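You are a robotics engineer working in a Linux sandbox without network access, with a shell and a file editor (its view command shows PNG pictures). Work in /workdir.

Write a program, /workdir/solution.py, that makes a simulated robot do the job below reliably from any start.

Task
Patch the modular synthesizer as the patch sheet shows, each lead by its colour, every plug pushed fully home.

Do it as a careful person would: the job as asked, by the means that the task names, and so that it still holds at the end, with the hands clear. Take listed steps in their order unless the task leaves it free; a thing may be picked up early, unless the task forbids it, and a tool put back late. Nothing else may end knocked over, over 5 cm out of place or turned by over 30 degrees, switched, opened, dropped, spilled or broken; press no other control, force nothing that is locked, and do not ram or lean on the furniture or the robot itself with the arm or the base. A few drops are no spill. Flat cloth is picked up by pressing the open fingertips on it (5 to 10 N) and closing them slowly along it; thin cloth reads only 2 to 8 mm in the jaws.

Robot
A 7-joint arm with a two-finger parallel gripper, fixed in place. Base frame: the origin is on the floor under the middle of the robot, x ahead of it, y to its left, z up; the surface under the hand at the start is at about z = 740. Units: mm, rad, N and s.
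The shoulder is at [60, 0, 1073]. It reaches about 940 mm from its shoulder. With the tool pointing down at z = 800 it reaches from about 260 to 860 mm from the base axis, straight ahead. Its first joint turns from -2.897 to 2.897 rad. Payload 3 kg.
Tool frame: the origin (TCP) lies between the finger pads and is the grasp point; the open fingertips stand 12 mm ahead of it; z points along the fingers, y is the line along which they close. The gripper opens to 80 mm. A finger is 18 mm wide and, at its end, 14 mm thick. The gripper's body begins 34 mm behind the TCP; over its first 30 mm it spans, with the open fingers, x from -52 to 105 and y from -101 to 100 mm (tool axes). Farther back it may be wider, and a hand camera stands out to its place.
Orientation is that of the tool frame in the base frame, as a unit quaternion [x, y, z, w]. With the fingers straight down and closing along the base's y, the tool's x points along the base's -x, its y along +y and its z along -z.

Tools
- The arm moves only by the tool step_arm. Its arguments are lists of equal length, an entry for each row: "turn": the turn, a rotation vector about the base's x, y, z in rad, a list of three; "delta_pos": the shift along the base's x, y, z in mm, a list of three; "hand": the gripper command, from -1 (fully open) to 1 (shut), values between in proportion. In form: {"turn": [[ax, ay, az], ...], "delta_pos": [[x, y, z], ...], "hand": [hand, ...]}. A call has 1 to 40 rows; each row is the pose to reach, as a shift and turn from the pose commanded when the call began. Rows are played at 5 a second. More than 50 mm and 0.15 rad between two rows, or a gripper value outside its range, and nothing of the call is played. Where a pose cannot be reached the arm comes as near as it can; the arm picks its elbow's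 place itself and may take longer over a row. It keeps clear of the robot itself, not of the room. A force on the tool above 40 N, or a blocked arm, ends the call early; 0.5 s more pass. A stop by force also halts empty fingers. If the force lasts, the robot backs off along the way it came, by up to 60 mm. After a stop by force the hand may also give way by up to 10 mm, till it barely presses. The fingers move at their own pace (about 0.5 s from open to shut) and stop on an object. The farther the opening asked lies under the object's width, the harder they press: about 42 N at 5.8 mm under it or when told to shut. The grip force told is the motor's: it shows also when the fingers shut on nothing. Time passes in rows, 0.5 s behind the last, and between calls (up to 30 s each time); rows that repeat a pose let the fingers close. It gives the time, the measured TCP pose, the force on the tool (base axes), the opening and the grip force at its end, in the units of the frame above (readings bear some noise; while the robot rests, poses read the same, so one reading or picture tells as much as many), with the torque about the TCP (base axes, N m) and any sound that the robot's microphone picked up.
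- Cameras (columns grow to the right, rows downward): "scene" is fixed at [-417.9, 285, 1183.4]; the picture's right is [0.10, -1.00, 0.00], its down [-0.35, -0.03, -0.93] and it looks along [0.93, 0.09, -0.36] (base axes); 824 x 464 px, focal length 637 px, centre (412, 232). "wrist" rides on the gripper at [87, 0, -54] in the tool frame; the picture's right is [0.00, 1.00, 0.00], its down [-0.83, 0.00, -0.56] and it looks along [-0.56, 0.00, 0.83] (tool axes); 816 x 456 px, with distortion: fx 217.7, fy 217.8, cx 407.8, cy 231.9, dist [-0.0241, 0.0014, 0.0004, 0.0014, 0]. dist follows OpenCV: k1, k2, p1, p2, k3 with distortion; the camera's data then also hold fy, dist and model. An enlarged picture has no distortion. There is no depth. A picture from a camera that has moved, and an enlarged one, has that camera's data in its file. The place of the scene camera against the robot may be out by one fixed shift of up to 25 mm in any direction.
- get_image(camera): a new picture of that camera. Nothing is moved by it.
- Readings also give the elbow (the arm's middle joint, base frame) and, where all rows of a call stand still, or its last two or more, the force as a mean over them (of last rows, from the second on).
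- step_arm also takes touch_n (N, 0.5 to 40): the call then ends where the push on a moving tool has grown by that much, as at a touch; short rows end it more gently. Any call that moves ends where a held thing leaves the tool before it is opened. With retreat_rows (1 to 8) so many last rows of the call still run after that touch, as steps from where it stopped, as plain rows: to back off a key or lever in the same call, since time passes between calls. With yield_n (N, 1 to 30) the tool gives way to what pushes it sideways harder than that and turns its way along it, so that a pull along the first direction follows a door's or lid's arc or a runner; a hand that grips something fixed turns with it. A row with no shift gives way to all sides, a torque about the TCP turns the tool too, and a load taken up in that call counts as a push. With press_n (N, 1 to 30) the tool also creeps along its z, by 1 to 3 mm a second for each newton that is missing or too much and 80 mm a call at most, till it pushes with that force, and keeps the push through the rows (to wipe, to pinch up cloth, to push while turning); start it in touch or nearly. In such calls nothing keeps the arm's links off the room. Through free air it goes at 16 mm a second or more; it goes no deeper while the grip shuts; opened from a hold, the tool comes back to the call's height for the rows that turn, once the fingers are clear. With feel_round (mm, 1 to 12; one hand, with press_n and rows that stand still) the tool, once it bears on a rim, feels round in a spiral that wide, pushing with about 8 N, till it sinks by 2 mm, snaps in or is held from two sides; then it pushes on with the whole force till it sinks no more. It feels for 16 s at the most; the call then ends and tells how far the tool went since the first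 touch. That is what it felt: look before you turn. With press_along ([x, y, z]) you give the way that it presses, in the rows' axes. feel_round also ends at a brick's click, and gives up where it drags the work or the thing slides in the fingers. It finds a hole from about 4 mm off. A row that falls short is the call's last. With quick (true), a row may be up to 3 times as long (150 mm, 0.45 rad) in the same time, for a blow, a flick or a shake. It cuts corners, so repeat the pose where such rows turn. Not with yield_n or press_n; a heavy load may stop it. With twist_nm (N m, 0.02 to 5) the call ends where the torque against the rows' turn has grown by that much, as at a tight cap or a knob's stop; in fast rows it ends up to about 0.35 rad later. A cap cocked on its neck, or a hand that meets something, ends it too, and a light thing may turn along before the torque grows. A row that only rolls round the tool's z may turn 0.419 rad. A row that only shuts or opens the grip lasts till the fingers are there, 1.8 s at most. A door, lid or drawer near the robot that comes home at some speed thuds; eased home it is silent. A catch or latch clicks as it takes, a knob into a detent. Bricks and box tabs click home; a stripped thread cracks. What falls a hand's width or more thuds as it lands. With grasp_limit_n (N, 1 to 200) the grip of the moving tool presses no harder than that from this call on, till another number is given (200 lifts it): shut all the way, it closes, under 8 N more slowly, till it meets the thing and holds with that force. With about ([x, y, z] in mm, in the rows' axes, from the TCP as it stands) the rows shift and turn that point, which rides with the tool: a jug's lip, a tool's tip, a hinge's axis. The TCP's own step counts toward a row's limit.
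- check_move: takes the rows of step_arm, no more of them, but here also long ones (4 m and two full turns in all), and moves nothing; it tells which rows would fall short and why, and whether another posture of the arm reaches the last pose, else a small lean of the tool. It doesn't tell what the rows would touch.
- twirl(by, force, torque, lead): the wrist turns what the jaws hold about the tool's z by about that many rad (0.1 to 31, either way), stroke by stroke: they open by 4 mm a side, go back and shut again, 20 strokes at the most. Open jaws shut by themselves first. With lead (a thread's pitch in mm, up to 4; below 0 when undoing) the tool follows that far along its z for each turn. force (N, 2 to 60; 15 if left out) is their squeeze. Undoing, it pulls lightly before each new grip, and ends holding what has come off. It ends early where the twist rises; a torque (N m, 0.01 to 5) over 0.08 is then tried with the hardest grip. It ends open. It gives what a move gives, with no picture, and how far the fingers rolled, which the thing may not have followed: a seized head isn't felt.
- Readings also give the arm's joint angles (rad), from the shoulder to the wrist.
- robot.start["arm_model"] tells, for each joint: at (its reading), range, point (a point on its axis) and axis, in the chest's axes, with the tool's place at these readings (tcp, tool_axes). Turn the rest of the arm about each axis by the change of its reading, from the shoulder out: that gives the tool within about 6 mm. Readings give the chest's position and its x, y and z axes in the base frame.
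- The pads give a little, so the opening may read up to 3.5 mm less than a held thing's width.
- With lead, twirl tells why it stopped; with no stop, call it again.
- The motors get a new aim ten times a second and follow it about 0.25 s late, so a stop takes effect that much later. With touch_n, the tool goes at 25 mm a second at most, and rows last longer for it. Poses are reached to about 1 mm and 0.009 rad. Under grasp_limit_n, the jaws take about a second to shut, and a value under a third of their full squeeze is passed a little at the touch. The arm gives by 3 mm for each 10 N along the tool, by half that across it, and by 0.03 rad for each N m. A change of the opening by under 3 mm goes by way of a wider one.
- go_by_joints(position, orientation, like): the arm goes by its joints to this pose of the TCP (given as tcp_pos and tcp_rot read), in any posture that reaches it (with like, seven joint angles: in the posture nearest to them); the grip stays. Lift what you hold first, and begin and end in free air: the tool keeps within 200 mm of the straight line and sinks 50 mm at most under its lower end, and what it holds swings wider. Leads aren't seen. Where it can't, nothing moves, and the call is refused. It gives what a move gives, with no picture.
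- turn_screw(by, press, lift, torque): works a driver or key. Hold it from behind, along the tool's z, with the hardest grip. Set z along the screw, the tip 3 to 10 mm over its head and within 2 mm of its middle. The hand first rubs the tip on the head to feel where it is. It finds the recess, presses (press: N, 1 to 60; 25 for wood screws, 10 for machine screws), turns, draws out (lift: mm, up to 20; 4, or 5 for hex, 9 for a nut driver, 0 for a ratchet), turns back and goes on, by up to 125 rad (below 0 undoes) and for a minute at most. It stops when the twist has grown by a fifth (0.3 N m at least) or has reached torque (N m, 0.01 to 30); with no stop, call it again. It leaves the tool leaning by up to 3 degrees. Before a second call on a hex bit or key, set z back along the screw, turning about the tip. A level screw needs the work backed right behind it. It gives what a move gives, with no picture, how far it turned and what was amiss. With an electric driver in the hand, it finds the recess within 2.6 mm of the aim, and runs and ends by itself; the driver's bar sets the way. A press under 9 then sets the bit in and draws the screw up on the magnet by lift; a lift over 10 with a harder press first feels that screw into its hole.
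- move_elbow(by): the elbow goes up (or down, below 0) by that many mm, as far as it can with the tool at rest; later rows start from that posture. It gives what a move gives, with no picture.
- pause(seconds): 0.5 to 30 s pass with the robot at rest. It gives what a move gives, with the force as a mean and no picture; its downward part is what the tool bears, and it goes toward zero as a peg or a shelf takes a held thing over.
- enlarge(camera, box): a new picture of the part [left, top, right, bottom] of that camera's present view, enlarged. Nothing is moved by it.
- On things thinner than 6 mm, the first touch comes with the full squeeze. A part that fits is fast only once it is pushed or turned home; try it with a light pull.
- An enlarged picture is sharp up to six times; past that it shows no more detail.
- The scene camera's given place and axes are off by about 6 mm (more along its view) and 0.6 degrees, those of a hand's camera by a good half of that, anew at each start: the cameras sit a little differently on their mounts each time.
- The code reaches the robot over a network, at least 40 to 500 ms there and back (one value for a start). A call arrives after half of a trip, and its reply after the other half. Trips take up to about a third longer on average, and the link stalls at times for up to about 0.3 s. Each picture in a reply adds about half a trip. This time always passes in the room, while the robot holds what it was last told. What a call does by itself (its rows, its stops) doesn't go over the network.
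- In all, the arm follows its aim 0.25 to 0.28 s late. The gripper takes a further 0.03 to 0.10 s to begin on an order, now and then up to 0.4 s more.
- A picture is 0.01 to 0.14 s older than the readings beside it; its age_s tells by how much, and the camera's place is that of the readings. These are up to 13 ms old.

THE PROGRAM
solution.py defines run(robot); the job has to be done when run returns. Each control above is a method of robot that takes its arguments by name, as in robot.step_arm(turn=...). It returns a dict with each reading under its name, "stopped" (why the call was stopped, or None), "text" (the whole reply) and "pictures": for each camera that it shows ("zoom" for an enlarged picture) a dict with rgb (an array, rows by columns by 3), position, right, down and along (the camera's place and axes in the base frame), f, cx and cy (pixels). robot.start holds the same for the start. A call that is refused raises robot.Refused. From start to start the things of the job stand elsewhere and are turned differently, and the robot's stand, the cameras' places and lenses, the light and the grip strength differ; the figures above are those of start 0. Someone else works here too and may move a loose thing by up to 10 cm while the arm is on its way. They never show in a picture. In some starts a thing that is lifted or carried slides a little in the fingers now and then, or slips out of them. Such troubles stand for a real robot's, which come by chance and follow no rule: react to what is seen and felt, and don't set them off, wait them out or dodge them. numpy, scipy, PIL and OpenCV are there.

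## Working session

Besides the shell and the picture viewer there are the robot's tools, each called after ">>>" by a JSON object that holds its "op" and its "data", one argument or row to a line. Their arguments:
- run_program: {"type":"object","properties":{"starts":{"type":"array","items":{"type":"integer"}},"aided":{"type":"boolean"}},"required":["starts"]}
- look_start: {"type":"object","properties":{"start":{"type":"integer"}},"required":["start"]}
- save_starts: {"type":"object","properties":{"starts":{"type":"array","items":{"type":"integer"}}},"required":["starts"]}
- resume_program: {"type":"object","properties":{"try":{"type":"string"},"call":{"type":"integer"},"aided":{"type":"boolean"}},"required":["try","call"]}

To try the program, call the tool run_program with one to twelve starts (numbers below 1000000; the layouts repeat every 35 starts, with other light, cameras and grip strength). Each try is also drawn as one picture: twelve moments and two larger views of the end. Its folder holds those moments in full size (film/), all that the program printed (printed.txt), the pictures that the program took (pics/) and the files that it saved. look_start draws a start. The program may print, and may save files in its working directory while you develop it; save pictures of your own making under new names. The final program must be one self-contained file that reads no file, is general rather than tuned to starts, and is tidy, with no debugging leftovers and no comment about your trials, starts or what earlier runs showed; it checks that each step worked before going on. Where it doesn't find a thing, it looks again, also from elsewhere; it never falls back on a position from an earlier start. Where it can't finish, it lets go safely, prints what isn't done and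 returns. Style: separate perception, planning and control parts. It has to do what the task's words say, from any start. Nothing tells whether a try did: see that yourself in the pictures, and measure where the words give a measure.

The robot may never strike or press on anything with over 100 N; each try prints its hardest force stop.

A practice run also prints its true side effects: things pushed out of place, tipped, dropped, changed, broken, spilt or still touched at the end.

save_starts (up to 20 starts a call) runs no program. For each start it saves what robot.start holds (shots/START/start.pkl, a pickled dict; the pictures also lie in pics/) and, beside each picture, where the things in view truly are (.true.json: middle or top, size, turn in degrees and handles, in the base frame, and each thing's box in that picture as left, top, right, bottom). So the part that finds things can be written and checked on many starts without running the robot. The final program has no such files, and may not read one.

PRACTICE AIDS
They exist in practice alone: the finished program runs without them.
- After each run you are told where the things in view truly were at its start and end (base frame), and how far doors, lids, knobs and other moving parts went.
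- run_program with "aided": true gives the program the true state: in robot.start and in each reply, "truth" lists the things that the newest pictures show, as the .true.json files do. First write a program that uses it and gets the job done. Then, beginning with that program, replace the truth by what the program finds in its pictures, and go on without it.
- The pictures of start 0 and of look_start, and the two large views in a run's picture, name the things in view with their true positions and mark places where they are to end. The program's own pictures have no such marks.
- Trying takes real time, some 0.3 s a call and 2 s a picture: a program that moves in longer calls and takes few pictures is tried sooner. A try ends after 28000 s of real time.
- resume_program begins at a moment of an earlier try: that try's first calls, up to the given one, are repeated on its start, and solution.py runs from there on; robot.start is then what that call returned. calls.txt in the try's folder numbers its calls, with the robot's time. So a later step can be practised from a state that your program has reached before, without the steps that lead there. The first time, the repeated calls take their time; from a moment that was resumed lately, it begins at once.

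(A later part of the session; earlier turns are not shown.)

```bash
cd /workdir; cat src/c_panel.py src/c_sheet.py src/e_room.py; awk 'length>130{print FILENAME": "FNR": "length}' src/*.py
```

```text
# ======================================================================================
# Perception: the synthesizer
# ======================================================================================


def flat_pose(x, y, z, yaw):
    return Pose(np.array([x, y, z], float), turn(UP * yaw))


def panel_template(step):
    """The panel's pattern of light and dark modules in their dark case."""
    local = plane_grid(flat_pose(0, 0, 0, 0), CASE_HALF[0], PANEL_HALF_DEPTH + 5, step)
    module = np.floor(local[..., 0] / MODULE_PITCH + MODULES / 2).astype(int)
    inside = (module >= 0) & (module < MODULES) & (np.abs(local[..., 1]) < PANEL_HALF_DEPTH)
    shade = np.where(inside, np.take(MODULE_SHADES, module, mode="clip"), 0.22)
    return cv2.GaussianBlur(shade.astype(np.float32), (0, 0), 3.0 / step)


def match_panel(view, around, reach, yaws, step):
    """The best match of the panel's pattern near a point of its plane: (score, pose)."""
    template, shades = panel_template(step), grey(view.rgb)
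    best = (-1.0, None)
    for yaw in yaws:
        grid = plane_grid(flat_pose(*around, yaw), reach + CASE_HALF[0], reach + CASE_HALF[1], step)
        plan = cv2.GaussianBlur(view.sample(shades, grid, float(shades.mean())), (0, 0), 3.0 / step)
        scores = cv2.matchTemplate(plan, template, cv2.TM_CCOEFF_NORMED)
        _, score, _, (col, row) = cv2.minMaxLoc(scores)
        if score > best[0]:
            middle = grid[row + template.shape[0] // 2, col + template.shape[1] // 2]
            best = (score, flat_pose(*middle, yaw))
    return best


def yaw_of(pose):
    return float(np.arctan2(pose.R[1, 0], pose.R[0, 0]))


def find_panel(view, around, reach):
    """The panel's rough pose in one view: (score, pose). Its front faces the robot's side."""
    facing = np.arctan2(around[1], around[0]) - np.pi / 2
    _, rough = match_panel(view, around, reach, facing + np.radians(np.arange(-90, 91, 6)), 6.0)
    return max((match_panel(view, rough.p + UP * lift, 45.0, yaw_of(rough) + np.radians(np.arange(-5, 5.1, 1.0)), 2.0)
                for lift in (-8.0, 0.0, 8.0)), key=lambda match: match[0])


def jack_pixels(view, panel, reach):
    """The jacks that a view shows within `reach` of where they are expected: (indices, pixels)."""
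    step, span = 0.25, 9.5
    radius = np.linalg.norm(plane_grid(flat_pose(0, 0, 0, 0), span, span, step), axis=-1)
    ring = np.exp(-0.5 * ((radius - 7.2) / 0.45) ** 2)
    hole = 1 / (1 + np.exp((radius - 2.1) / 0.3))
    shades = grey(view.rgb)
    found, pixels = [], []
    for index, jack in enumerate(JACKS):
        at = panel.out(jack)
        grid = plane_grid(Pose(at, panel.R), span + reach, span + reach, step)
        if not view.shows(view.project(at), 12 * view.scale(at)):
            continue
        dark_module = MODULE_SHADES[index // ROWS] < 0.5
        template = (1.5 * ring - 0.6 * hole if dark_module else -0.5 * ring - hole).astype(np.float32)
        scores = cv2.matchTemplate(view.sample(shades, grid), template, cv2.TM_CCOEFF_NORMED)
        _, score, _, (col, row) = cv2.minMaxLoc(scores)
        if score < 0.55 or not (0 < col < scores.shape[1] - 1 and 0 < row < scores.shape[0] - 1):
            continue
        peak = np.array([col + peak_offset(scores[row, col - 1:col + 2]), row + peak_offset(scores[row - 1:row + 2, col])])
        offset = (peak - (scores.shape[0] - 1) / 2) * step
        found.append(index)
        pixels.append(view.project(panel.out(jack + [*offset, 0.0])))
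    return np.array(found, int), np.array(pixels).reshape(-1, 2)


def peak_offset(three):
    left, middle, right = three
    return 0.5 * (left - right) / np.minimum(left - 2 * middle + right, -1e-9)



def jack_misses(view, panel, indices, pixels):
    """How far, in mm, the seen jacks lie from those of a panel at this pose."""
    points = panel.out(JACKS[indices])
    return ((view.project(points) - pixels) / view.scale(points)[:, None]).ravel()


def calibrate(views, panel):
    """Fits the panel's pose and the hand camera's mount to the jacks in several views.

    Gives both, and the median miss in mm.
    """
    def misses(x):
        for view in views:
            view.set_mount(x[4:])
        return np.concatenate([jack_misses(view, flat_pose(*x[:4]), *seen) for view, seen in zip(views, sightings)]
                              + [0.02 * x[4:7], 10.0 * x[7:]])

    x = np.r_[panel.p, yaw_of(panel), np.zeros(6)]
    sightings = [jack_pixels(view, panel, 13.0) for view in views]
    for _ in range(2):
        if sum(len(indices) >= 3 for indices, _ in sightings) < 3:
            return panel, np.zeros(6), np.inf
        x = least_squares(misses, x, loss="cauchy", f_scale=0.4, x_scale=[1, 1, 1, 0.005] + [1] * 3 + [0.005] * 3).x
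        miss = float(np.median(np.abs(misses(x))))
        sightings = [jack_pixels(view, flat_pose(*x[:4]), 4.0) for view in views]
    return flat_pose(*x[:4]), x[4:], miss


def track_panel(view, panel, reach=5.0):
    """The panel slid on the table to where this view shows its jacks, or None if it shows too few."""
    indices, pixels = jack_pixels(view, panel, reach)
    if not len(indices):
        return None
    seen = panel.into(view.on_plane(pixels, panel.p))[:, :2]
    own = JACKS[indices, :2]
    offsets = seen - own
    agree = np.linalg.norm(offsets[:, None] - offsets[None], axis=-1) < 0.8 + 0.015 * np.linalg.norm(own[:, None] - own[None], axis=-1)
    group = agree[np.argmax(agree.sum(1))]
    if group.sum() < len(indices) / 2 or (group.sum() == 1 and np.linalg.norm(offsets[group]) > 2.5):
        return None
    centre = own[group].mean(0)
    arms, shifts = own[group] - centre, offsets[group] - offsets[group].mean(0)
    angle = np.sum(arms[:, 0] * shifts[:, 1] - arms[:, 1] * shifts[:, 0]) / (np.sum(arms ** 2) + 60.0 ** 2)
    return Pose.placing([*centre, 0.0], panel.out([*seen[group].mean(0), 0.0]), panel.R @ turn(UP * angle))


def white_gains(view, panel):
    """Gains that make the light modules grey."""
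    x, y = np.meshgrid(np.linspace(-28, 28, 15), np.linspace(-55, 25, 15))
    points = np.concatenate([np.stack([x + (m - 2) * MODULE_PITCH, y, 0 * x], -1).reshape(-1, 3) for m in (0, 2)])
    pixels = view.project(panel.out(points))
    colour = np.median(pick(view.rgb, pixels[view.shows(pixels)]), axis=0)
    return colour.mean() / colour


# ======================================================================================
# Perception: the patch sheet
# ======================================================================================


def sheet_face(foot):
    """The frame of the printed face of a sheet whose foot has this pose."""
    return Pose(foot.p, foot.R @ turn([SHEET_SLOPE, 0.0, 0.0]))


def find_sheet(view, gains, panel):
    """The pose of the sheet's foot on the table behind the panel, from its coloured marks."""
    coloured = np.max([colour_map(view.rgb, gains, colour) for colour in COLOURS], axis=0)
    coloured = cv2.GaussianBlur(coloured, (0, 0), 4.0) - cv2.GaussianBlur(coloured, (0, 0), 14.0)
    marks = np.vstack([SHEET_JACKS, SHEET_BARS - [17, 0, 0], SHEET_BARS + [17, 0, 0]])

    def foot(x):
        return flat_pose(*panel.out([x[0], x[1], -PANEL_HEIGHT]), yaw_of(panel) + x[2] / 200)

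    places = np.stack(np.meshgrid(np.arange(-200, 201, 6.0), np.arange(60, 330, 6.0), [0.0]), -1).reshape(-1, 3)
    trials = []
    for swing in np.arange(-150, 151, 8.0):
        points = (places @ panel.R.T)[:, None] + sheet_face(foot([0, 0, swing])).out(marks)
        scores = view.sample(coloured, points).sum(1)
        trials.append((scores.max(), [*places[scores.argmax(), :2], swing]))
    start = np.array(max(trials)[1])
    fit = minimize(lambda x: -view.sample(coloured, sheet_face(foot(x)).out(marks)).sum(), start, method="Nelder-Mead",
                   options=dict(initial_simplex=start + np.vstack([np.zeros(3), 4 * np.eye(3)]), xatol=0.2, fatol=0.01))
    return foot(fit.x)


def read_sheet(view, gains, foot):
    """The patch as {colour: its two jacks}, in the sheet's order; None unless all of it is legible."""
    spot = 4.0 * np.array([[0, 0, 0], [1, 1, 0], [1, -1, 0], [-1, 1, 0], [-1, -1, 0]]) / np.sqrt(2)
    face = sheet_face(foot)
    patch, lines = {}, {}
    for colour in COLOURS:
        shade = colour_map(view.rgb, gains, colour)
        discs = view.sample(shade, face.out(SHEET_JACKS[:, None] + spot)).mean(1)
        bars = view.sample(shade, face.out(SHEET_BARS[:, None] + spot * [4, 1, 1])).mean(1)
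        if np.sum(discs > 0.65) != 2:
            return None
        patch[colour] = tuple(int(jack) for jack in np.flatnonzero(discs > 0.65))
        lines[colour] = int(bars.argmax()) if bars.max() > 0.4 else len(bars)
    return {colour: patch[colour] for colour in sorted(patch, key=lines.get)}


# ======================================================================================
# Perception: what else stands around
# ======================================================================================


def surface_points(reference, others):
    """Points of the surfaces in a picture, matched in pictures from a few centimetres beside it."""
    lens = np.array([[reference.focal[0], 0, reference.centre[0]], [0, reference.focal[1], reference.centre[1]], [0, 0, 1]])
    size = tuple(int(n) for n in reference.size)

    def detail(view):
        shades = np.log(grey(cv2.undistort(view.rgb, lens, view.dist)) + 20)
        return cv2.GaussianBlur(shades, (0, 0), 0.8) - cv2.GaussianBlur(shades, (0, 0), 3.0)

    def mean(image):
        return cv2.blur(image, (9, 9))

    own = detail(reference)
    energy = mean(own * own) + 1e-5
    nearness = np.linspace(0.0, 1 / 170, 80)
    scores = np.ones((len(nearness),) + own.shape, np.float32) * 2
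    for other in others:
        theirs = detail(other)
        R, shift = other.pose.R.T @ reference.pose.R, other.pose.into(reference.pose.p)
        for layer, near in zip(scores, nearness):
            warp = lens @ (R + near * np.outer(shift, UP)) @ np.linalg.inv(lens)
            moved = cv2.warpPerspective(theirs, warp, size, flags=cv2.INTER_LINEAR | cv2.WARP_INVERSE_MAP)
            np.minimum(layer, mean(own * moved) / np.sqrt(energy * (mean(moved * moved) + 1e-5)), out=layer)
    best = scores.argmax(0)
    rows, cols = np.nonzero((scores.max(0) > 0.75) & (best > 8) & (best < len(nearness) - 1))
    best, curves = best[rows, cols], scores[:, rows, cols]
    three = [np.take_along_axis(curves, best[None] + k, 0)[0] for k in (-1, 0, 1)]
    rivals = np.where(np.abs(np.arange(len(nearness))[:, None] - best) > 4, curves, -1).max(0)
    depth = 1 / ((best + peak_offset(three)) * nearness[1])
    rays = np.column_stack([cols, rows, np.ones_like(cols)]) @ np.linalg.inv(lens).T
    return reference.pose.out(rays * depth[:, None])[three[1] - rivals > 0.2]


def bridges(tops, reach):
    """Points on the lines between any two tops within reach of each other, as high as the lower of the two."""
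    posts = tops[np.unique(np.round(tops[:, :2] / (reach / 8)), axis=0, return_index=True)[1]]
    pairs = posts[cKDTree(posts[:, :2]).query_pairs(reach, output_type="ndarray")]
    pairs[..., 2] = pairs[..., 2].min(1, keepdims=True)
    return np.linspace(pairs[:, 0], pairs[:, 1], 40).reshape(-1, 3)


def obstacle_columns(points, table):
    """Points that fill the space under clusters of surface points and between them. Tall ones count as walls."""
    cell = 6.0
    points = points[(points[:, 2] > table + 22) & (points[:, 2] < table + 260)]
    for radius, least in ((12.0, 25), (50.0, 150)):
        points = points[cKDTree(points).query_ball_point(points, radius, return_length=True) >= least]
    cells, members, counts = np.unique(np.round(points[:, :2] / cell), axis=0, return_inverse=True, return_counts=True)
    tops = np.reshape([[*place * cell, np.percentile(points[members.ravel() == index, 2], 75)]
                       for index, place in enumerate(cells) if counts[index] >= 4], (-1, 3))
    walls = np.vstack([tops[tops[:, 2] > table + 130], bridges(tops[tops[:, 2] > table + 100], 240.0)])
    walls[:, 2] = table + 450
    heights = {}
    for x, y, z in np.vstack([tops, walls, bridges(tops[tops[:, 2] > table + 45], 120.0)]):
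        place = round(x / cell) * cell, round(y / cell) * cell
        heights[place] = max(z, heights.get(place, table))
    return np.array([[*place, z] for place, top in heights.items() for z in np.arange(top, table, -cell)] + [[1e5] * 3])


def find_brink(views, panel):
    """A frame on the table's front edge, with y across the table: the line where an even surface ends most clearly."""
    table = Pose(panel.out([0.0, -230.0, -PANEL_HEIGHT]), panel.R)
    grid, steps = plane_grid(table, 400.0, 240.0, 2.0), []
    for view in views:
        plan = cv2.GaussianBlur(np.log(view.sample(view.rgb, grid).astype(np.float32) + 10), (0, 0), 1.0)
        change = np.tanh(np.linalg.norm(np.roll(plan, 2, axis=0) - np.roll(plan, -2, axis=0), axis=-1) / 0.2)
        shown = ndimage.minimum_filter(view.shows(view.project(grid), 3), 11)
        steps.append((change - np.roll(change, -6, axis=0)) * shown)
    step, columns = np.max(steps, axis=0).astype(np.float32), np.arange(0.0, grid.shape[1], 4.0)
    offsets, yaws, _ = lattice(np.arange(-120.0, 100.0, 2.0), np.radians(np.arange(-30.0, 30.1, 0.5)), (0,)).T
    rows = (240.0 + offsets[:, None]) / 2 + np.outer(np.tan(yaws), columns - 200)
    best = np.argmax(pick(step, np.stack(np.broadcast_arrays(columns, rows), -1)).sum(1))
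    return Pose(table.out([0.0, offsets[best], 0.0]), panel.R @ turn(UP * yaws[best]))
src/c_panel.py: 115: 135
src/d_plug.py: 219: 134
src/d_plug.py: 268: 142
src/k_room.py: 47: 132
src/k_room.py: 118: 143
src/k_room.py: 145: 131
src/l_grasp.py: 50: 131
src/l_grasp.py: 57: 134
src/l_grasp.py: 63: 135
src/l_grasp.py: 159: 136
src/l_grasp.py: 189: 141
src/l_grasp.py: 205: 136
src/p_arm.py: 104: 136
src/p_arm.py: 110: 132
src/q_scout.py: 146: 131
src/q_scout.py: 195: 134
src/q_scout.py: 213: 138
src/r_job.py: 156: 133
src/r_job.py: 192: 138
src/r_job.py: 448: 134
```

```bash
cd /workdir; cp -r src dev/src_042pre; for f in src/*.py; do awk -v f=$f 'length>130{print f":"FNR": "$0}' $f; done; cat dev/sub.py
```

```text
src/c_panel.py:115:     agree = np.linalg.norm(offsets[:, None] - offsets[None], axis=-1) < 0.8 + 0.015 * np.linalg.norm(own[:, None] - own[None], axis=-1)
src/d_plug.py:219:     """How far the barrel of a plug in the jack at `mouth` is from the panel, by its foot and shoulder; None if no such plug shows."""
src/d_plug.py:268:     scores -= 0.1 * np.min([box_distance(tips - behind * ways, [-9, -9, -10], [9, 9, FINGER_END]) for behind in (15, 27, 39)], axis=0).clip(0)
src/k_room.py:47:         unknown = (np.minimum(self.from_case(points), self.from_sheet(points)) > 22) & (np.linalg.norm(points[:, :2], axis=1) > 230)
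src/k_room.py:118:             place += level(anchor - place) * max(0.0, np.linalg.norm(place - anchor) - max(SLACK_REACH, np.linalg.norm(pose.p - anchor))) * 1.2
src/k_room.py:145:         poses = [Pose(np.r_[target[:2], room.panel.p[2] + CRUISE] + R @ [-back, aside, 0], R) for aside in (-110, -50, 0, 50, 110)]
src/l_grasp.py:50:     free = min((np.min(box_distance(grasp.pose.into(plug.at(behind)), [-9, -inner - 14, -99], [9, inner + 14, FINGER_END]) - radii)
src/l_grasp.py:57:     """What speaks against a plug that lies near an end of the case: a lead that is caught there comes free best by its outer plug."""
src/l_grasp.py:63:     twists, rolls = (np.radians(sorted({*angles, *(-angle for angle in angles)})) for angles in ((0, 15, 30, 45), (0, 3, 5, 7, 9, 11)))
src/l_grasp.py:159:         cost += (np.linalg.norm(path[0].p - start.p) + 2 * np.linalg.norm(contact - JACKS[jack])) / 500 + 0.15 * turning(start, path[0])
src/l_grasp.py:189:             cost = 0.3 * turning(start, poses[0]) + 0.6 * abs(yaw) + 4 * slope + (6 - 1.5 * np.sign(off * y)) * abs(off) - 3 * np.sqrt(reach)
src/l_grasp.py:205:         kept = room.clearance([pose.shifted(share * (heading(yaw) * RUN_UP + UP * 6)) for share in (0.0, 0.5, 1.0)], points, jack).min()
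src/p_arm.py:104:         self.call(self.robot.go_by_joints, position=home.tolist(), orientation=list(start["tcp_rot"]), like=list(start["joint angles"]))
src/p_arm.py:110:     fine = [(row, each) for row in range(1, len(path)) for each in (path[row - 1], *interpolate(path[row - 1:row + 1], 0.5, 0.004))]
src/q_scout.py:146:         return next((self.room.panel.out(JACKS[jack] + UP * (PLUG_LENGTH - PIN_LENGTH)) for jack in self.jacks_done(colour)), None)
src/q_scout.py:195:         plugs = [measure_loose(views, shades, plug, room.floor(plug.middle)) for plug in spot_plugs(views, shades, seeds, room.floor)]
src/q_scout.py:213:         places = ((-90, -110, 0.0), (90, -110, 0.0), (0, -110, 0.0), (-190, -70, -0.8), (190, -70, 0.8), (-90, -40, -1.3), (90, -40, 1.3))
src/r_job.py:156:         if held and held.support > self.held.support * np.interp(angle_between(held.axis, self.held.axis), (0.0, 0.17), (0.8, 0.92)):
src/r_job.py:192:         self.held = Plug(room.panel.out(contact - 1.5 * inward - 2 * UP), way * np.cos(ROLL_END) - UP * np.sin(ROLL_END)).within(path[-1])
src/r_job.py:448:                 undone = [colour for colour, jacks in self.patch.items() if len(self.jacks_done(colour)) < 2 or faults.keys() & jacks]
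def sub(path,a,b):
    s=open(path).read(); assert s.count(a)==1,(path,a[:60],s.count(a)); open(path,'w').write(s.replace(a,b))
def between(path,a,b,new):
    """replaces from the start of a up to (not including) b"""
    s=open(path).read(); assert s.count(a)==1,(path,a[:60],s.count(a)); i=s.index(a); j=s.index(b,i) if b else len(s)
    open(path,'w').write(s[:i]+new+s[j:])
```

```bash
cd /workdir; cat src/k_room.py src/l_grasp.py
```

```text
# ======================================================================================
# Planning: room for the hand
# ======================================================================================


def lattice(xs, ys, zs):
    return np.array(list(itertools.product(xs, ys, zs)), float)


def fingertips(opening):
    """The corners and edges of the fingers' ends, in the tool frame."""
    inner = opening / 2
    return lattice((-9, 0, 9), (-inner - 14, -inner - 7, -inner, inner, inner + 7, inner + 14), (FINGER_END,))


def hand_points(opening):
    """Points on the undersides of the fingers, the gripper, its camera and the wrist, in the tool frame."""
    flanks = [lattice((-9, 9), (-opening / 2 - out, opening / 2 + out), (z,)) for out, z in ((16, 0), (21, -14), (26, -28))]
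    camera = [lattice((x,), (-15, -5, 5, 15), (z,)) for x, z in
              ((35, -66), (48, -66), (61, -66), (75, -61), (86, -54), (97, -47), (105, -58), (111, -72))]
    wrist = [60 * heading(angle) + UP * z for angle in np.arange(0, 6.2, np.pi / 6) for z in (-130, -190, -250)]
    return np.vstack([fingertips(opening), *flanks, *camera, wrist,
                      lattice((-20, -7, 7, 20), np.linspace(-102, 102, 21), (-34,)),
                      lattice((-22, 22), (-102, -60, 60, 102), (-65, -100)),
                      lattice((-52, -40, -28), np.linspace(-30, 30, 6), (-50,))])


def box_distance(points, low, high):
    """The distance from an axis-parallel box; below zero inside it."""
    beyond = np.maximum(np.subtract(low, points), points - high)
    return np.linalg.norm(np.maximum(beyond, 0), axis=-1) + np.minimum(beyond.max(-1), 0)


class Room:
    """What is known to stand on and around the table."""

    def __init__(self, panel, sheet, brink):
        self.panel, self.sheet, self.brink = panel, sheet, brink
        self.table = panel.p[2] - PANEL_HEIGHT
        self.plugged = {}                   # jack: colour of the plug in it
        self.others = cKDTree(np.full((1, 3), 1e5))

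    def add_surfaces(self, points):
        """Takes as obstacles those surface points that are not the synthesizer's, the sheet's or the arm's."""
        unknown = (np.minimum(self.from_case(points), self.from_sheet(points)) > 22) & (np.linalg.norm(points[:, :2], axis=1) > 230)
        self.others = cKDTree(obstacle_columns(points[unknown], self.table))

    def from_case(self, points):
        local = np.abs(self.panel.into(points) + UP * 200) - UP * 200
        rim = CASE_HEIGHT - PANEL_HEIGHT
        return np.min([box_distance(local, [-99, -99, -200], [CASE_HALF[0], CASE_FRONT, 0]),
                       box_distance(local, [CASE_HALF[0] - 14, -99, -200], [*CASE_HALF, rim]),
                       box_distance(local, [-99, PANEL_HALF_DEPTH, -200], [CASE_HALF[0], CASE_FRONT, rim])], axis=0)

    def from_sheet(self, points):
        top = SHEET_SIZE[1] * np.sin(SHEET_SLOPE)
        around = box_distance(self.sheet.into(points), [-SHEET_SIZE[0] / 2, 0, -200], [SHEET_SIZE[0] / 2, SHEET_STAND, top])
        return np.maximum(around, sheet_face(self.sheet).into(points)[..., 2]) - 3

    def distance(self, points, ignore=None):
        """How far points are from everything but the table, the loose leads and the plug in jack `ignore`."""
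        local = self.panel.into(points)
        nearest = np.min([self.from_case(points), self.from_sheet(points), box_distance(local, *KNOB_STRIP),
                          self.others.query(points, distance_upper_bound=45.0)[0] - 3], axis=0)
        for jack in self.plugged.keys() - {ignore}:
            top = JACKS[jack] + UP * (PLUG_LENGTH - PIN_LENGTH)
            nearest = np.minimum(nearest, box_distance(local, JACKS[jack], top) - BARREL_RADIUS - 1)
        return np.minimum(nearest, 40.0)

    def clearance(self, poses, points, ignore=None):
        """For each pose, the least distance that these points of the tool keep."""
        return self.distance(np.array([pose.out(points) for pose in poses]), ignore).min(1)

    def floor(self, point):
        """The height of what lies under a point: the panel or the table."""
        return self.panel.p[2] if np.all(np.abs(self.panel.into(point)[:2]) < CASE_HALF) else self.table

    def outward(self, point):
        """The way along which the hand can lie beside the nearest side of the case."""
        x, y, _ = self.panel.into(point)
        return self.panel.R @ ([np.sign(x), 0, 0] if abs(y) - CASE_HALF[1] > abs(x) - CASE_HALF[0] + 20 else [0, -1, 0])

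    def hides(self, eye, point):
        return bool(self.distance(np.linspace(point + 4 * unit(eye - point), eye, 60)).min() < 0)


def strain(pose):
    """Zero where the arm reaches a pose with ease, also from above, and over 1 where it does not."""
    wrist = pose.out(WRIST_PLACE) - SHOULDER
    down = wrist @ pose.R[:, 2]
    stretch = np.hypot(np.sqrt(max(wrist @ wrist - down ** 2, 0.0)) - 88.0, down)
    roll = wrist_roll(pose)
    return max(0.0, (stretch - 690) / 30, (335 - np.linalg.norm(wrist[:2])) / 35,
               1 + (ROLL_RANGE[0] - roll) / 0.25, 1 + (roll - ROLL_RANGE[1]) / 0.25)


def within_reach(pose):
    """A pose with the tool leaning away from the shoulder as far as it takes to reach it."""
    sideways = np.cross(heading(bearing(pose.p)), UP)
    leaning = [Pose(pose.p, turn(sideways * lean) @ pose.R) for lean in np.arange(0.0, 0.8, 0.15)]
    return min(leaning, key=lambda each: max(strain(each), 0.5))


def turning(start, end):
    return float(np.linalg.norm(lean_and_yaw(end) - lean_and_yaw(start)))


def route(room, start, end, points, anchor=None, lowest=CRUISE):
    """Waypoints from one pose in free air to another, on the first way that keeps these tool points clear.

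    With an anchor, the way keeps as near to it as the lead in the hand needs.
    """
    def lifted(pose, height):
        place = pose.p + UP * max(0.0, room.panel.p[2] + height - pose.p[2])
        if anchor is not None:
            place += level(anchor - place) * max(0.0, np.linalg.norm(place - anchor) - max(SLACK_REACH, np.linalg.norm(pose.p - anchor))) * 1.2
        return Pose(place, pose.R)

    ways = []
    for height in (lowest, lowest + 60, lowest + 130):
        first, last = lifted(start, height), lifted(end, height)
        between = room.panel.into((first.p + last.p) / 2)
        hub = room.panel.out([np.clip(between[0], -200, 200), -70.0, between[2]])
        ways += [[first, last, end], [first, Pose(hub, first.R), Pose(hub, last.R), last, end]]
    need = min(12.0, room.clearance([start, end], points).min() - 1)
    easy, kept = max(1.0, strain(start), strain(end)), []
    for way in ways:
        rows = interpolate([start, *way], 20.0, 0.15)
        kept.append(min(room.clearance(rows, points).min(), need + 10 * (easy + 0.1 - max(map(strain, rows)))))
        if kept[-1] >= need:
            return way
    return ways[int(np.argmax(kept))]


def viewpoints(room, target, start, facing=None):
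    """Two poses side by side from which the hand camera looks down on a point of the table; none if there is no room for that."""
    yaws = np.r_[yaw_of(start if facing is None else Pose(target, axes(-UP, facing))) + np.radians(np.arange(0, 360, 30))]
    points, options = hand_points(LOOKING_OPENING), []
    around = target + lattice((-25, 25), (-25, 25), (0,))
    around = np.vstack([target, around[room.distance(around) > 6]])
    for yaw, back in itertools.product(yaws, (30.0, 0.0, 75.0)):
        R = axes(-UP, heading(yaw))
        poses = [Pose(np.r_[target[:2], room.panel.p[2] + CRUISE] + R @ [-back, aside, 0], R) for aside in (-110, -50, 0, 50, 110)]
        hidden = [np.mean([room.hides(pose.out(CAMERA_PLACE), point) for point in around]) for pose in poses]
        costs = [6 * blind + 0.5 * strain(pose) + max(0.0, 20 - kept) if strain(pose) <= 1 and kept > 5 else np.inf
                 for pose, blind, kept in zip(poses, hidden, room.clearance(poses, points))]
        cost = 0.4 * angle_between(R[:, 0], heading(yaws[0])) + abs(back - 30) / 100
        for first, second, extra in ((1, 3, 0.0), (0, 2, 0.3), (2, 4, 0.3)):
            options.append((cost + extra + costs[first] + costs[second], [poses[first], poses[second]]))
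    cost, pair = min(options, key=lambda option: option[0])
    return sorted(pair, key=lambda pose: np.linalg.norm(pose.p - start.p)) if cost < np.inf else []


# ======================================================================================
# Planning: grasps, the roll against the case, and laying a lead out
# ======================================================================================


@dataclass
class Grasp:
    pose: Pose
    opening: float
    held: Plug                  # the plug in the tool frame, once the jaws are shut
    grounded: bool              # whether the fingertips go down to what the plug lies on
    cost: float


def grasp_shape(plug, floor, place, width, twist, roll, pitch):
    """The grasp of a lying plug at `place`, tip towards the camera, with the hand so turned from plumb and square."""
    R = axes(-UP, turn(UP * twist) @ level(plug.axis)) @ turn([roll, 0, 0]) @ turn([0, pitch, 0])
    opening = width + 26 * abs(np.tan(twist))
    axis = unit((plug.axis @ R) * [1, 0, 1])
    ahead = 3.0 - 12 * np.clip(axis[2], 0, 0.3)
    lowest = -(fingertips(opening) @ R[2]).min()
    deepest = (floor + lowest - plug.at(place)[2] + ahead * R[2, 0]) / -R[2, 2]
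    depth = max(deepest, 6.5)
    behind = place - max(0.0, depth - 7.5) - 4 * abs(np.sin(twist))
    pinch = np.array([ahead, 0.0, depth])
    cost = (0.4 * max(0.0, depth - 8)) ** 2 + (twist / 0.6) ** 2 + (roll / 0.3) ** 2 + (pitch / 0.5) ** 2
    cost += ((GRIP_PLACES[0] - place) / 7) ** 2 + (GRIP_WIDTHS[0] - width) / 12
    return Grasp(Pose.placing(pinch, plug.at(behind), R), opening, Plug(pinch + behind * axis, axis), deepest > 4.5,
                 cost + 10 * max(0.0, -axis[2] - 0.1) + (np.inf if depth > DEEPEST_PINCH else 0.0))


def depth_of(held):
    """Where the pads pinch a held plug, as the tool's z."""
    return held.at(pinch_of(held))[2]


def clutter_cost(grasp, clutter, floor):
    """What it costs that other leads lie under the open fingers, hold them up, or lie between them and the plug."""
    inner = grasp.opening / 2
    local = grasp.pose.into(clutter.points)
    across = np.where(np.abs(local[:, 0]) < 10.5, np.abs(local[:, 1]), 0.0)
    under = (across > inner - 1) & (across < inner + 15.5)
    swept = (across > BARREL_RADIUS + 1) & (across <= inner - 1)
    lift = floor + 2 * CABLE_RADIUS - grasp.pose.out(local * [1, 1, 0] + UP * FINGER_END)[:, 2]
    propping = under & (clutter.points[:, 2] < floor + 2 * CABLE_RADIUS) & (depth_of(grasp.held) + lift > DEEPEST_PINCH)
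    behind = np.linspace(0.0, PLUG_LENGTH, 26)
    radii = np.select([behind < PIN_LENGTH, behind <= BARREL_END], [PIN_RADIUS, BARREL_RADIUS], TAIL_RADII[0])
    free = min((np.min(box_distance(grasp.pose.into(plug.at(behind)), [-9, -inner - 14, -99], [9, inner + 14, FINGER_END]) - radii)
                for plug in clutter.plugs), default=np.inf)
    return (2 * np.tanh(under.sum() / 40) + 5 * np.tanh(propping.sum() / 12) + 3 * np.tanh(swept.sum() / 40)
            + np.interp(free, (-4.5, -1.5, 2.0), (5.0, 0.8, 0.0)))


def end_cost(room, plug):
    """What speaks against a plug that lies near an end of the case: a lead that is caught there comes free best by its outer plug."""
    return float(np.interp(abs(room.panel.into(plug.middle)[0]), (190.0, 300.0), (3.0, 0.0)))


def plan_grasp(room, plug, clutter, failed):
    """The best grasp of a loose plug that leaves the hand room, or None. `failed` holds poses that did not work."""
    twists, rolls = (np.radians(sorted({*angles, *(-angle for angle in angles)})) for angles in ((0, 15, 30, 45), (0, 3, 5, 7, 9, 11)))
    floor, best = room.floor(plug.middle), None
    pitches = np.radians([-10, 0, 12, 22])
    shapes = [grasp_shape(plug, floor, *shape) for shape in itertools.product(GRIP_PLACES, GRIP_WIDTHS, twists, rolls, pitches)]
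    for grasp in sorted(shapes, key=lambda shape: shape.cost):
        limit = best.cost if best else np.inf
        if grasp.cost >= limit:
            break
        effort = strain(grasp.pose)
        grasp.cost += effort + clutter_cost(grasp, clutter, floor)
        for pose in failed:
            away = np.linalg.norm(pose.p - grasp.pose.p)
            grasp.cost += (away < 20) * (1 + 2 * (away + 25 * turning(pose, grasp.pose) < 6))
        if effort > 1 or grasp.cost >= limit:
            continue
        points = grasp.pose.out(hand_points(grasp.opening))
        points[:, 2] = np.maximum(points[:, 2], floor + 5)
        kept = room.distance(points).min()
        grasp.cost += 0.25 * max(0.0, 6 - kept)
        if kept >= 1.0 and grasp.cost < limit:
            best = grasp
    return best


def plan_laying(room, jack, clutter, failed):
    """Where to lay a plug down for an easy grasp, pointing away from the case and within its lead's reach of a jack."""
    places = [([side * x, y], [side, -0.8 * (y < -80)]) for side in (-1, 1) for x in (250, 275, 300) for y in (-90, -60, -30, 0)]
    places += [([x, y], [0, -1]) for x in range(-160, 161, 40) for y in (-115, -135)]
    points, mouth, options = hand_points(LOOKING_OPENING), room.panel.out(JACKS[jack]), []
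    for place, way in places:
        middle, axis = room.panel.out([*place, BARREL_RADIUS - PANEL_HEIGHT]), room.panel.R @ unit([*way, 0])
        plug = Plug(middle + PLUG_MIDDLE * axis, axis)
        grasps = [Pose(middle + UP * 7, axes(-UP, turn(UP * twist) @ axis)) for twist in (-0.35, 0.0, 0.35)]
        away = np.linalg.norm(place - JACKS[jack, :2])
        cost = np.mean(40 - room.clearance(grasps, points)) / 10 + 3 * strain(grasps[1]) + abs(away - 180) / 80 + 5 * (away > 250)
        cost += 3 * np.tanh(np.exp(-np.sum((clutter - middle) ** 2, axis=1) / 35 ** 2).sum() / 15)
        cost += sum(np.linalg.norm(pose.p - middle) < 50 for pose in failed)
        cost += max(0.0, 85 - room.brink.into(plug.tip)[1]) / 10 + 5 * (max(map(strain, laying_path(mouth, plug)[0])) > 1)
        options.append((cost, plug))
    return min(options, key=lambda option: option[0])[1]


def laying_path(mouth, place):
    """The poses that lift a lead by the plug from the jack at `mouth`, and those that then lay its other plug at `place`."""
    over = Pose(mouth + UP * CRUISE, axes(-UP, -place.axis))
    hanging = Pose(place.tip + UP * HANGING_LENGTH, over.R)
    rising = [over, over.at_height(hanging.p[2] + 90), hanging.shifted(UP * 60)]
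    sinking = [hanging, hanging.shifted(-50 * place.axis - UP * 50), over]
    return [[within_reach(pose) for pose in poses] for poses in (rising, sinking)]


def dip_of(held):
    """How far a held plug points from the tool's x towards its z."""
    return float(np.arctan2(held.axis[2], held.axis[0]))


def pinch_of(held):
    """The middle of the part of a held plug's barrel that lies between the pads, as a distance from its tip."""
    behind = np.linspace(PIN_LENGTH, BARREL_END, 53)
    gaps = box_distance(held.at(behind) * [1, 0, 1], [-9, -1, -10], [9, 1, FINGER_END + 4 * abs(held.axis[0])])
    return float(behind[gaps <= max(gaps.min(), 0.0)].mean())


def facing_of(held):
    """1 if a held plug leans towards the camera, -1 if away from it."""
    return 1.0 if held.axis[0] > 0 else -1.0


def roll_path(held, contact, inward):
    """Poses that stand a held plug upright about its tip, which rests at `contact` on a wall that it leans towards."""
    facing, reach = facing_of(held), pinch_of(held) + 1.0
    dip = np.arctan2(held.axis[2], facing * held.axis[0])
    pinch, tilt = held.at(reach), np.clip(ROLL_START - dip, 0.0, 0.55)
    square = axes(-UP, facing * inward)
    poses = []
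    for share in np.linspace(0, 1, 16):
        angle = dip + tilt + share * (ROLL_END - dip - tilt)
        radius = reach - np.interp(share, (0.0, 0.2, 0.6), (0.0, 3.2, 2.5))
        place = contact + radius * (UP * np.sin(angle) - inward * np.cos(angle))
        poses.append(Pose.placing(pinch, place, square @ turn([0, -facing * tilt * (1 - share), 0])))
    return poses


def plan_roll(room, held, start, jack, anchor, tried):
    """The best place on the case to stand a held plug upright, with the lead's other end at `anchor`.

    Gives the contact and the way into the wall, both in the panel's frame.
    """
    walls = [([side * CASE_HALF[0], y, -7.0], [-side, 0.0, 0.0]) for side in (-1, 1) for y in (-45, -58, -30, -15, 0, 20)]
    walls += [([x, -CASE_FRONT, -7.0], [0.0, 1.0, 0.0]) for x in range(-140, 141, 35)]
    points, options = hand_points(12.0), []
    for index, (contact, inward) in enumerate(walls):
        way = room.panel.R @ inward
        path = roll_path(held, room.panel.out(contact), way)
        poses = [path[0].shifted(-12 * way), *path[::3]]
        cost = 0.5 * max(0.0, 8 - room.clearance(poses, points).min()) + 10 * (strain(path[0]) > 1) + strain(path[0])
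        cost += (np.linalg.norm(path[0].p - start.p) + 2 * np.linalg.norm(contact - JACKS[jack])) / 500 + 0.15 * turning(start, path[0])
        cost += 0.02 * (index % 6) + 1.5 * (inward[1] > 0) + sum(np.linalg.norm(contact - other) < 25 for other in tried)
        if anchor is not None:
            cost += max(0.0, np.linalg.norm(path[0].p - anchor) - SLACK_REACH) / 15
        options.append((cost, np.array(contact, float), np.array(inward)))
    return min(options, key=lambda option: option[0])[1:]


def plan_pull(room, start, taut, tug, swing, anchor):
    """Poses that draw a lead out from under an end of the case; at the place `taut` it has held the hand back by the force `tug`.

    The pull is as flat as there is room for, and leads away from the case's middle so as not to turn the case.
    It is swung from there by `swing` round the nearer corner.
    """
    points, options = hand_points(12.0), []
    x, y, _ = room.panel.into(taut + unit(tug) * (taut[2] - room.table) / max(-unit(tug)[2], 0.3))
    side, y = np.sign(x), np.clip(y, -CASE_HALF[1], CASE_HALF[1])
    caught = room.panel.out([side * CASE_HALF[0], y, -PANEL_HEIGHT])
    lengths = max(100.0, np.linalg.norm(taut - caught)) + np.arange(-30, 111, 20)
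    for off, slope in itertools.product(np.radians((0, -7, 7, -15, 15, -30, 30, -45, 45)), np.radians((12, 22, 35))):
        way = room.panel.R @ (heading(np.arctan2(y, CASE_HALF[0]) + np.sign(y) * swing + off) * [side, 1, 1])
        places = caught + np.outer(lengths, way * np.cos(slope) + UP * np.sin(slope))
        places[:, 2] = np.maximum(places[:, 2], room.panel.p[2])
        for_lead = room.distance(places * [1, 1, 0] + UP * room.panel.p[2]) > 6
        if anchor is not None:
            for_lead &= np.linalg.norm(places - anchor, axis=1) < SLACK_REACH + 50
        for yaw in np.radians(np.arange(-90, 91, 30)):
            poses = [Pose(place, axes(-UP, turn(UP * yaw) @ way)) for place in places]
            free = for_lead & (room.clearance(poses, points) > 15) & [strain(pose) < 1 for pose in poses]
            reach = [*free, False].index(False)
            cost = 0.3 * turning(start, poses[0]) + 0.6 * abs(yaw) + 4 * slope + (6 - 1.5 * np.sign(off * y)) * abs(off) - 3 * np.sqrt(reach)
            options.append((cost, poses[:reach]))
    need = min(10.0, room.clearance([start], points)[0] - 3)
    for _, poses in sorted(options, key=lambda option: option[0]):
        for way in ([poses[0]], [Pose(poses[0].p, start.R), poses[0]]) if len(poses) > 3 else ():
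            if room.clearance(interpolate([start, *way], 15.0, 0.15), points).min() > need:
                return way + poses[-1:]
    return []


def plan_insertion(room, held, jack, start, tried):
    """The tool's pose that has a held plug home in a jack, with room for the open fingers to come and go ahead."""
    points, options = hand_points(RELEASE_OPENING), []
    home = room.panel.out(JACKS[jack] - UP * PIN_LENGTH)
    for yaw in yaw_of(room.panel) + np.radians(np.arange(0, 360, 15)):
        pose = Pose.placing(held.tip, home, plumb(held, heading(yaw)))
        kept = room.clearance([pose.shifted(share * (heading(yaw) * RUN_UP + UP * 6)) for share in (0.0, 0.5, 1.0)], points, jack).min()
        cost = max(0.0, 10 - kept) + 10 * (strain(pose) > 1) + 2.5 * strain(pose) + turning(start, pose)
        cost += 2 * sum(turning(other, pose) < 0.6 and np.linalg.norm(other.p - pose.p) < 25 for other in tried)
        options.append((cost, pose))
    return min(options, key=lambda option: option[0])[1]


def plan_peck(misses):
    """Where a hole most likely is, given where the tip met the panel instead.

    All are offsets from its supposed mouth, with x towards the camera and z up. A tip that meets
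    the panel late is nearer to the camera than it seemed, by about as much.
    """
    spots = lattice(np.arange(-5.0, 5.1, 0.25), np.arange(-3.0, 3.1, 0.25), (0.0,))
    late = np.clip(-max(miss[2] for miss in misses) - 0.3, -2.0, 3.0) if misses else 0.0
    odds = (1 + ((spots[:, 0] + late) / 2.0) ** 2 + (spots[:, 1] / 1.3) ** 2) ** -2
    for miss in misses:
        odds *= 1 - 0.9 * np.exp(-(np.linalg.norm((spots - miss)[:, :2], axis=1) / 1.3) ** 3)
    nearness = np.exp(-np.sum((spots[:, None] - spots) ** 2, axis=-1) / 1.2 ** 2)
    return spots[np.argmax(nearness @ odds)]


def plumb(held, facing):
    """The tool's axes, with its x towards `facing`, that point a held plug straight down."""
    return axes(-UP, facing) @ axes(held.axis, np.array([1.0, 0.0, 0.0])).T
```

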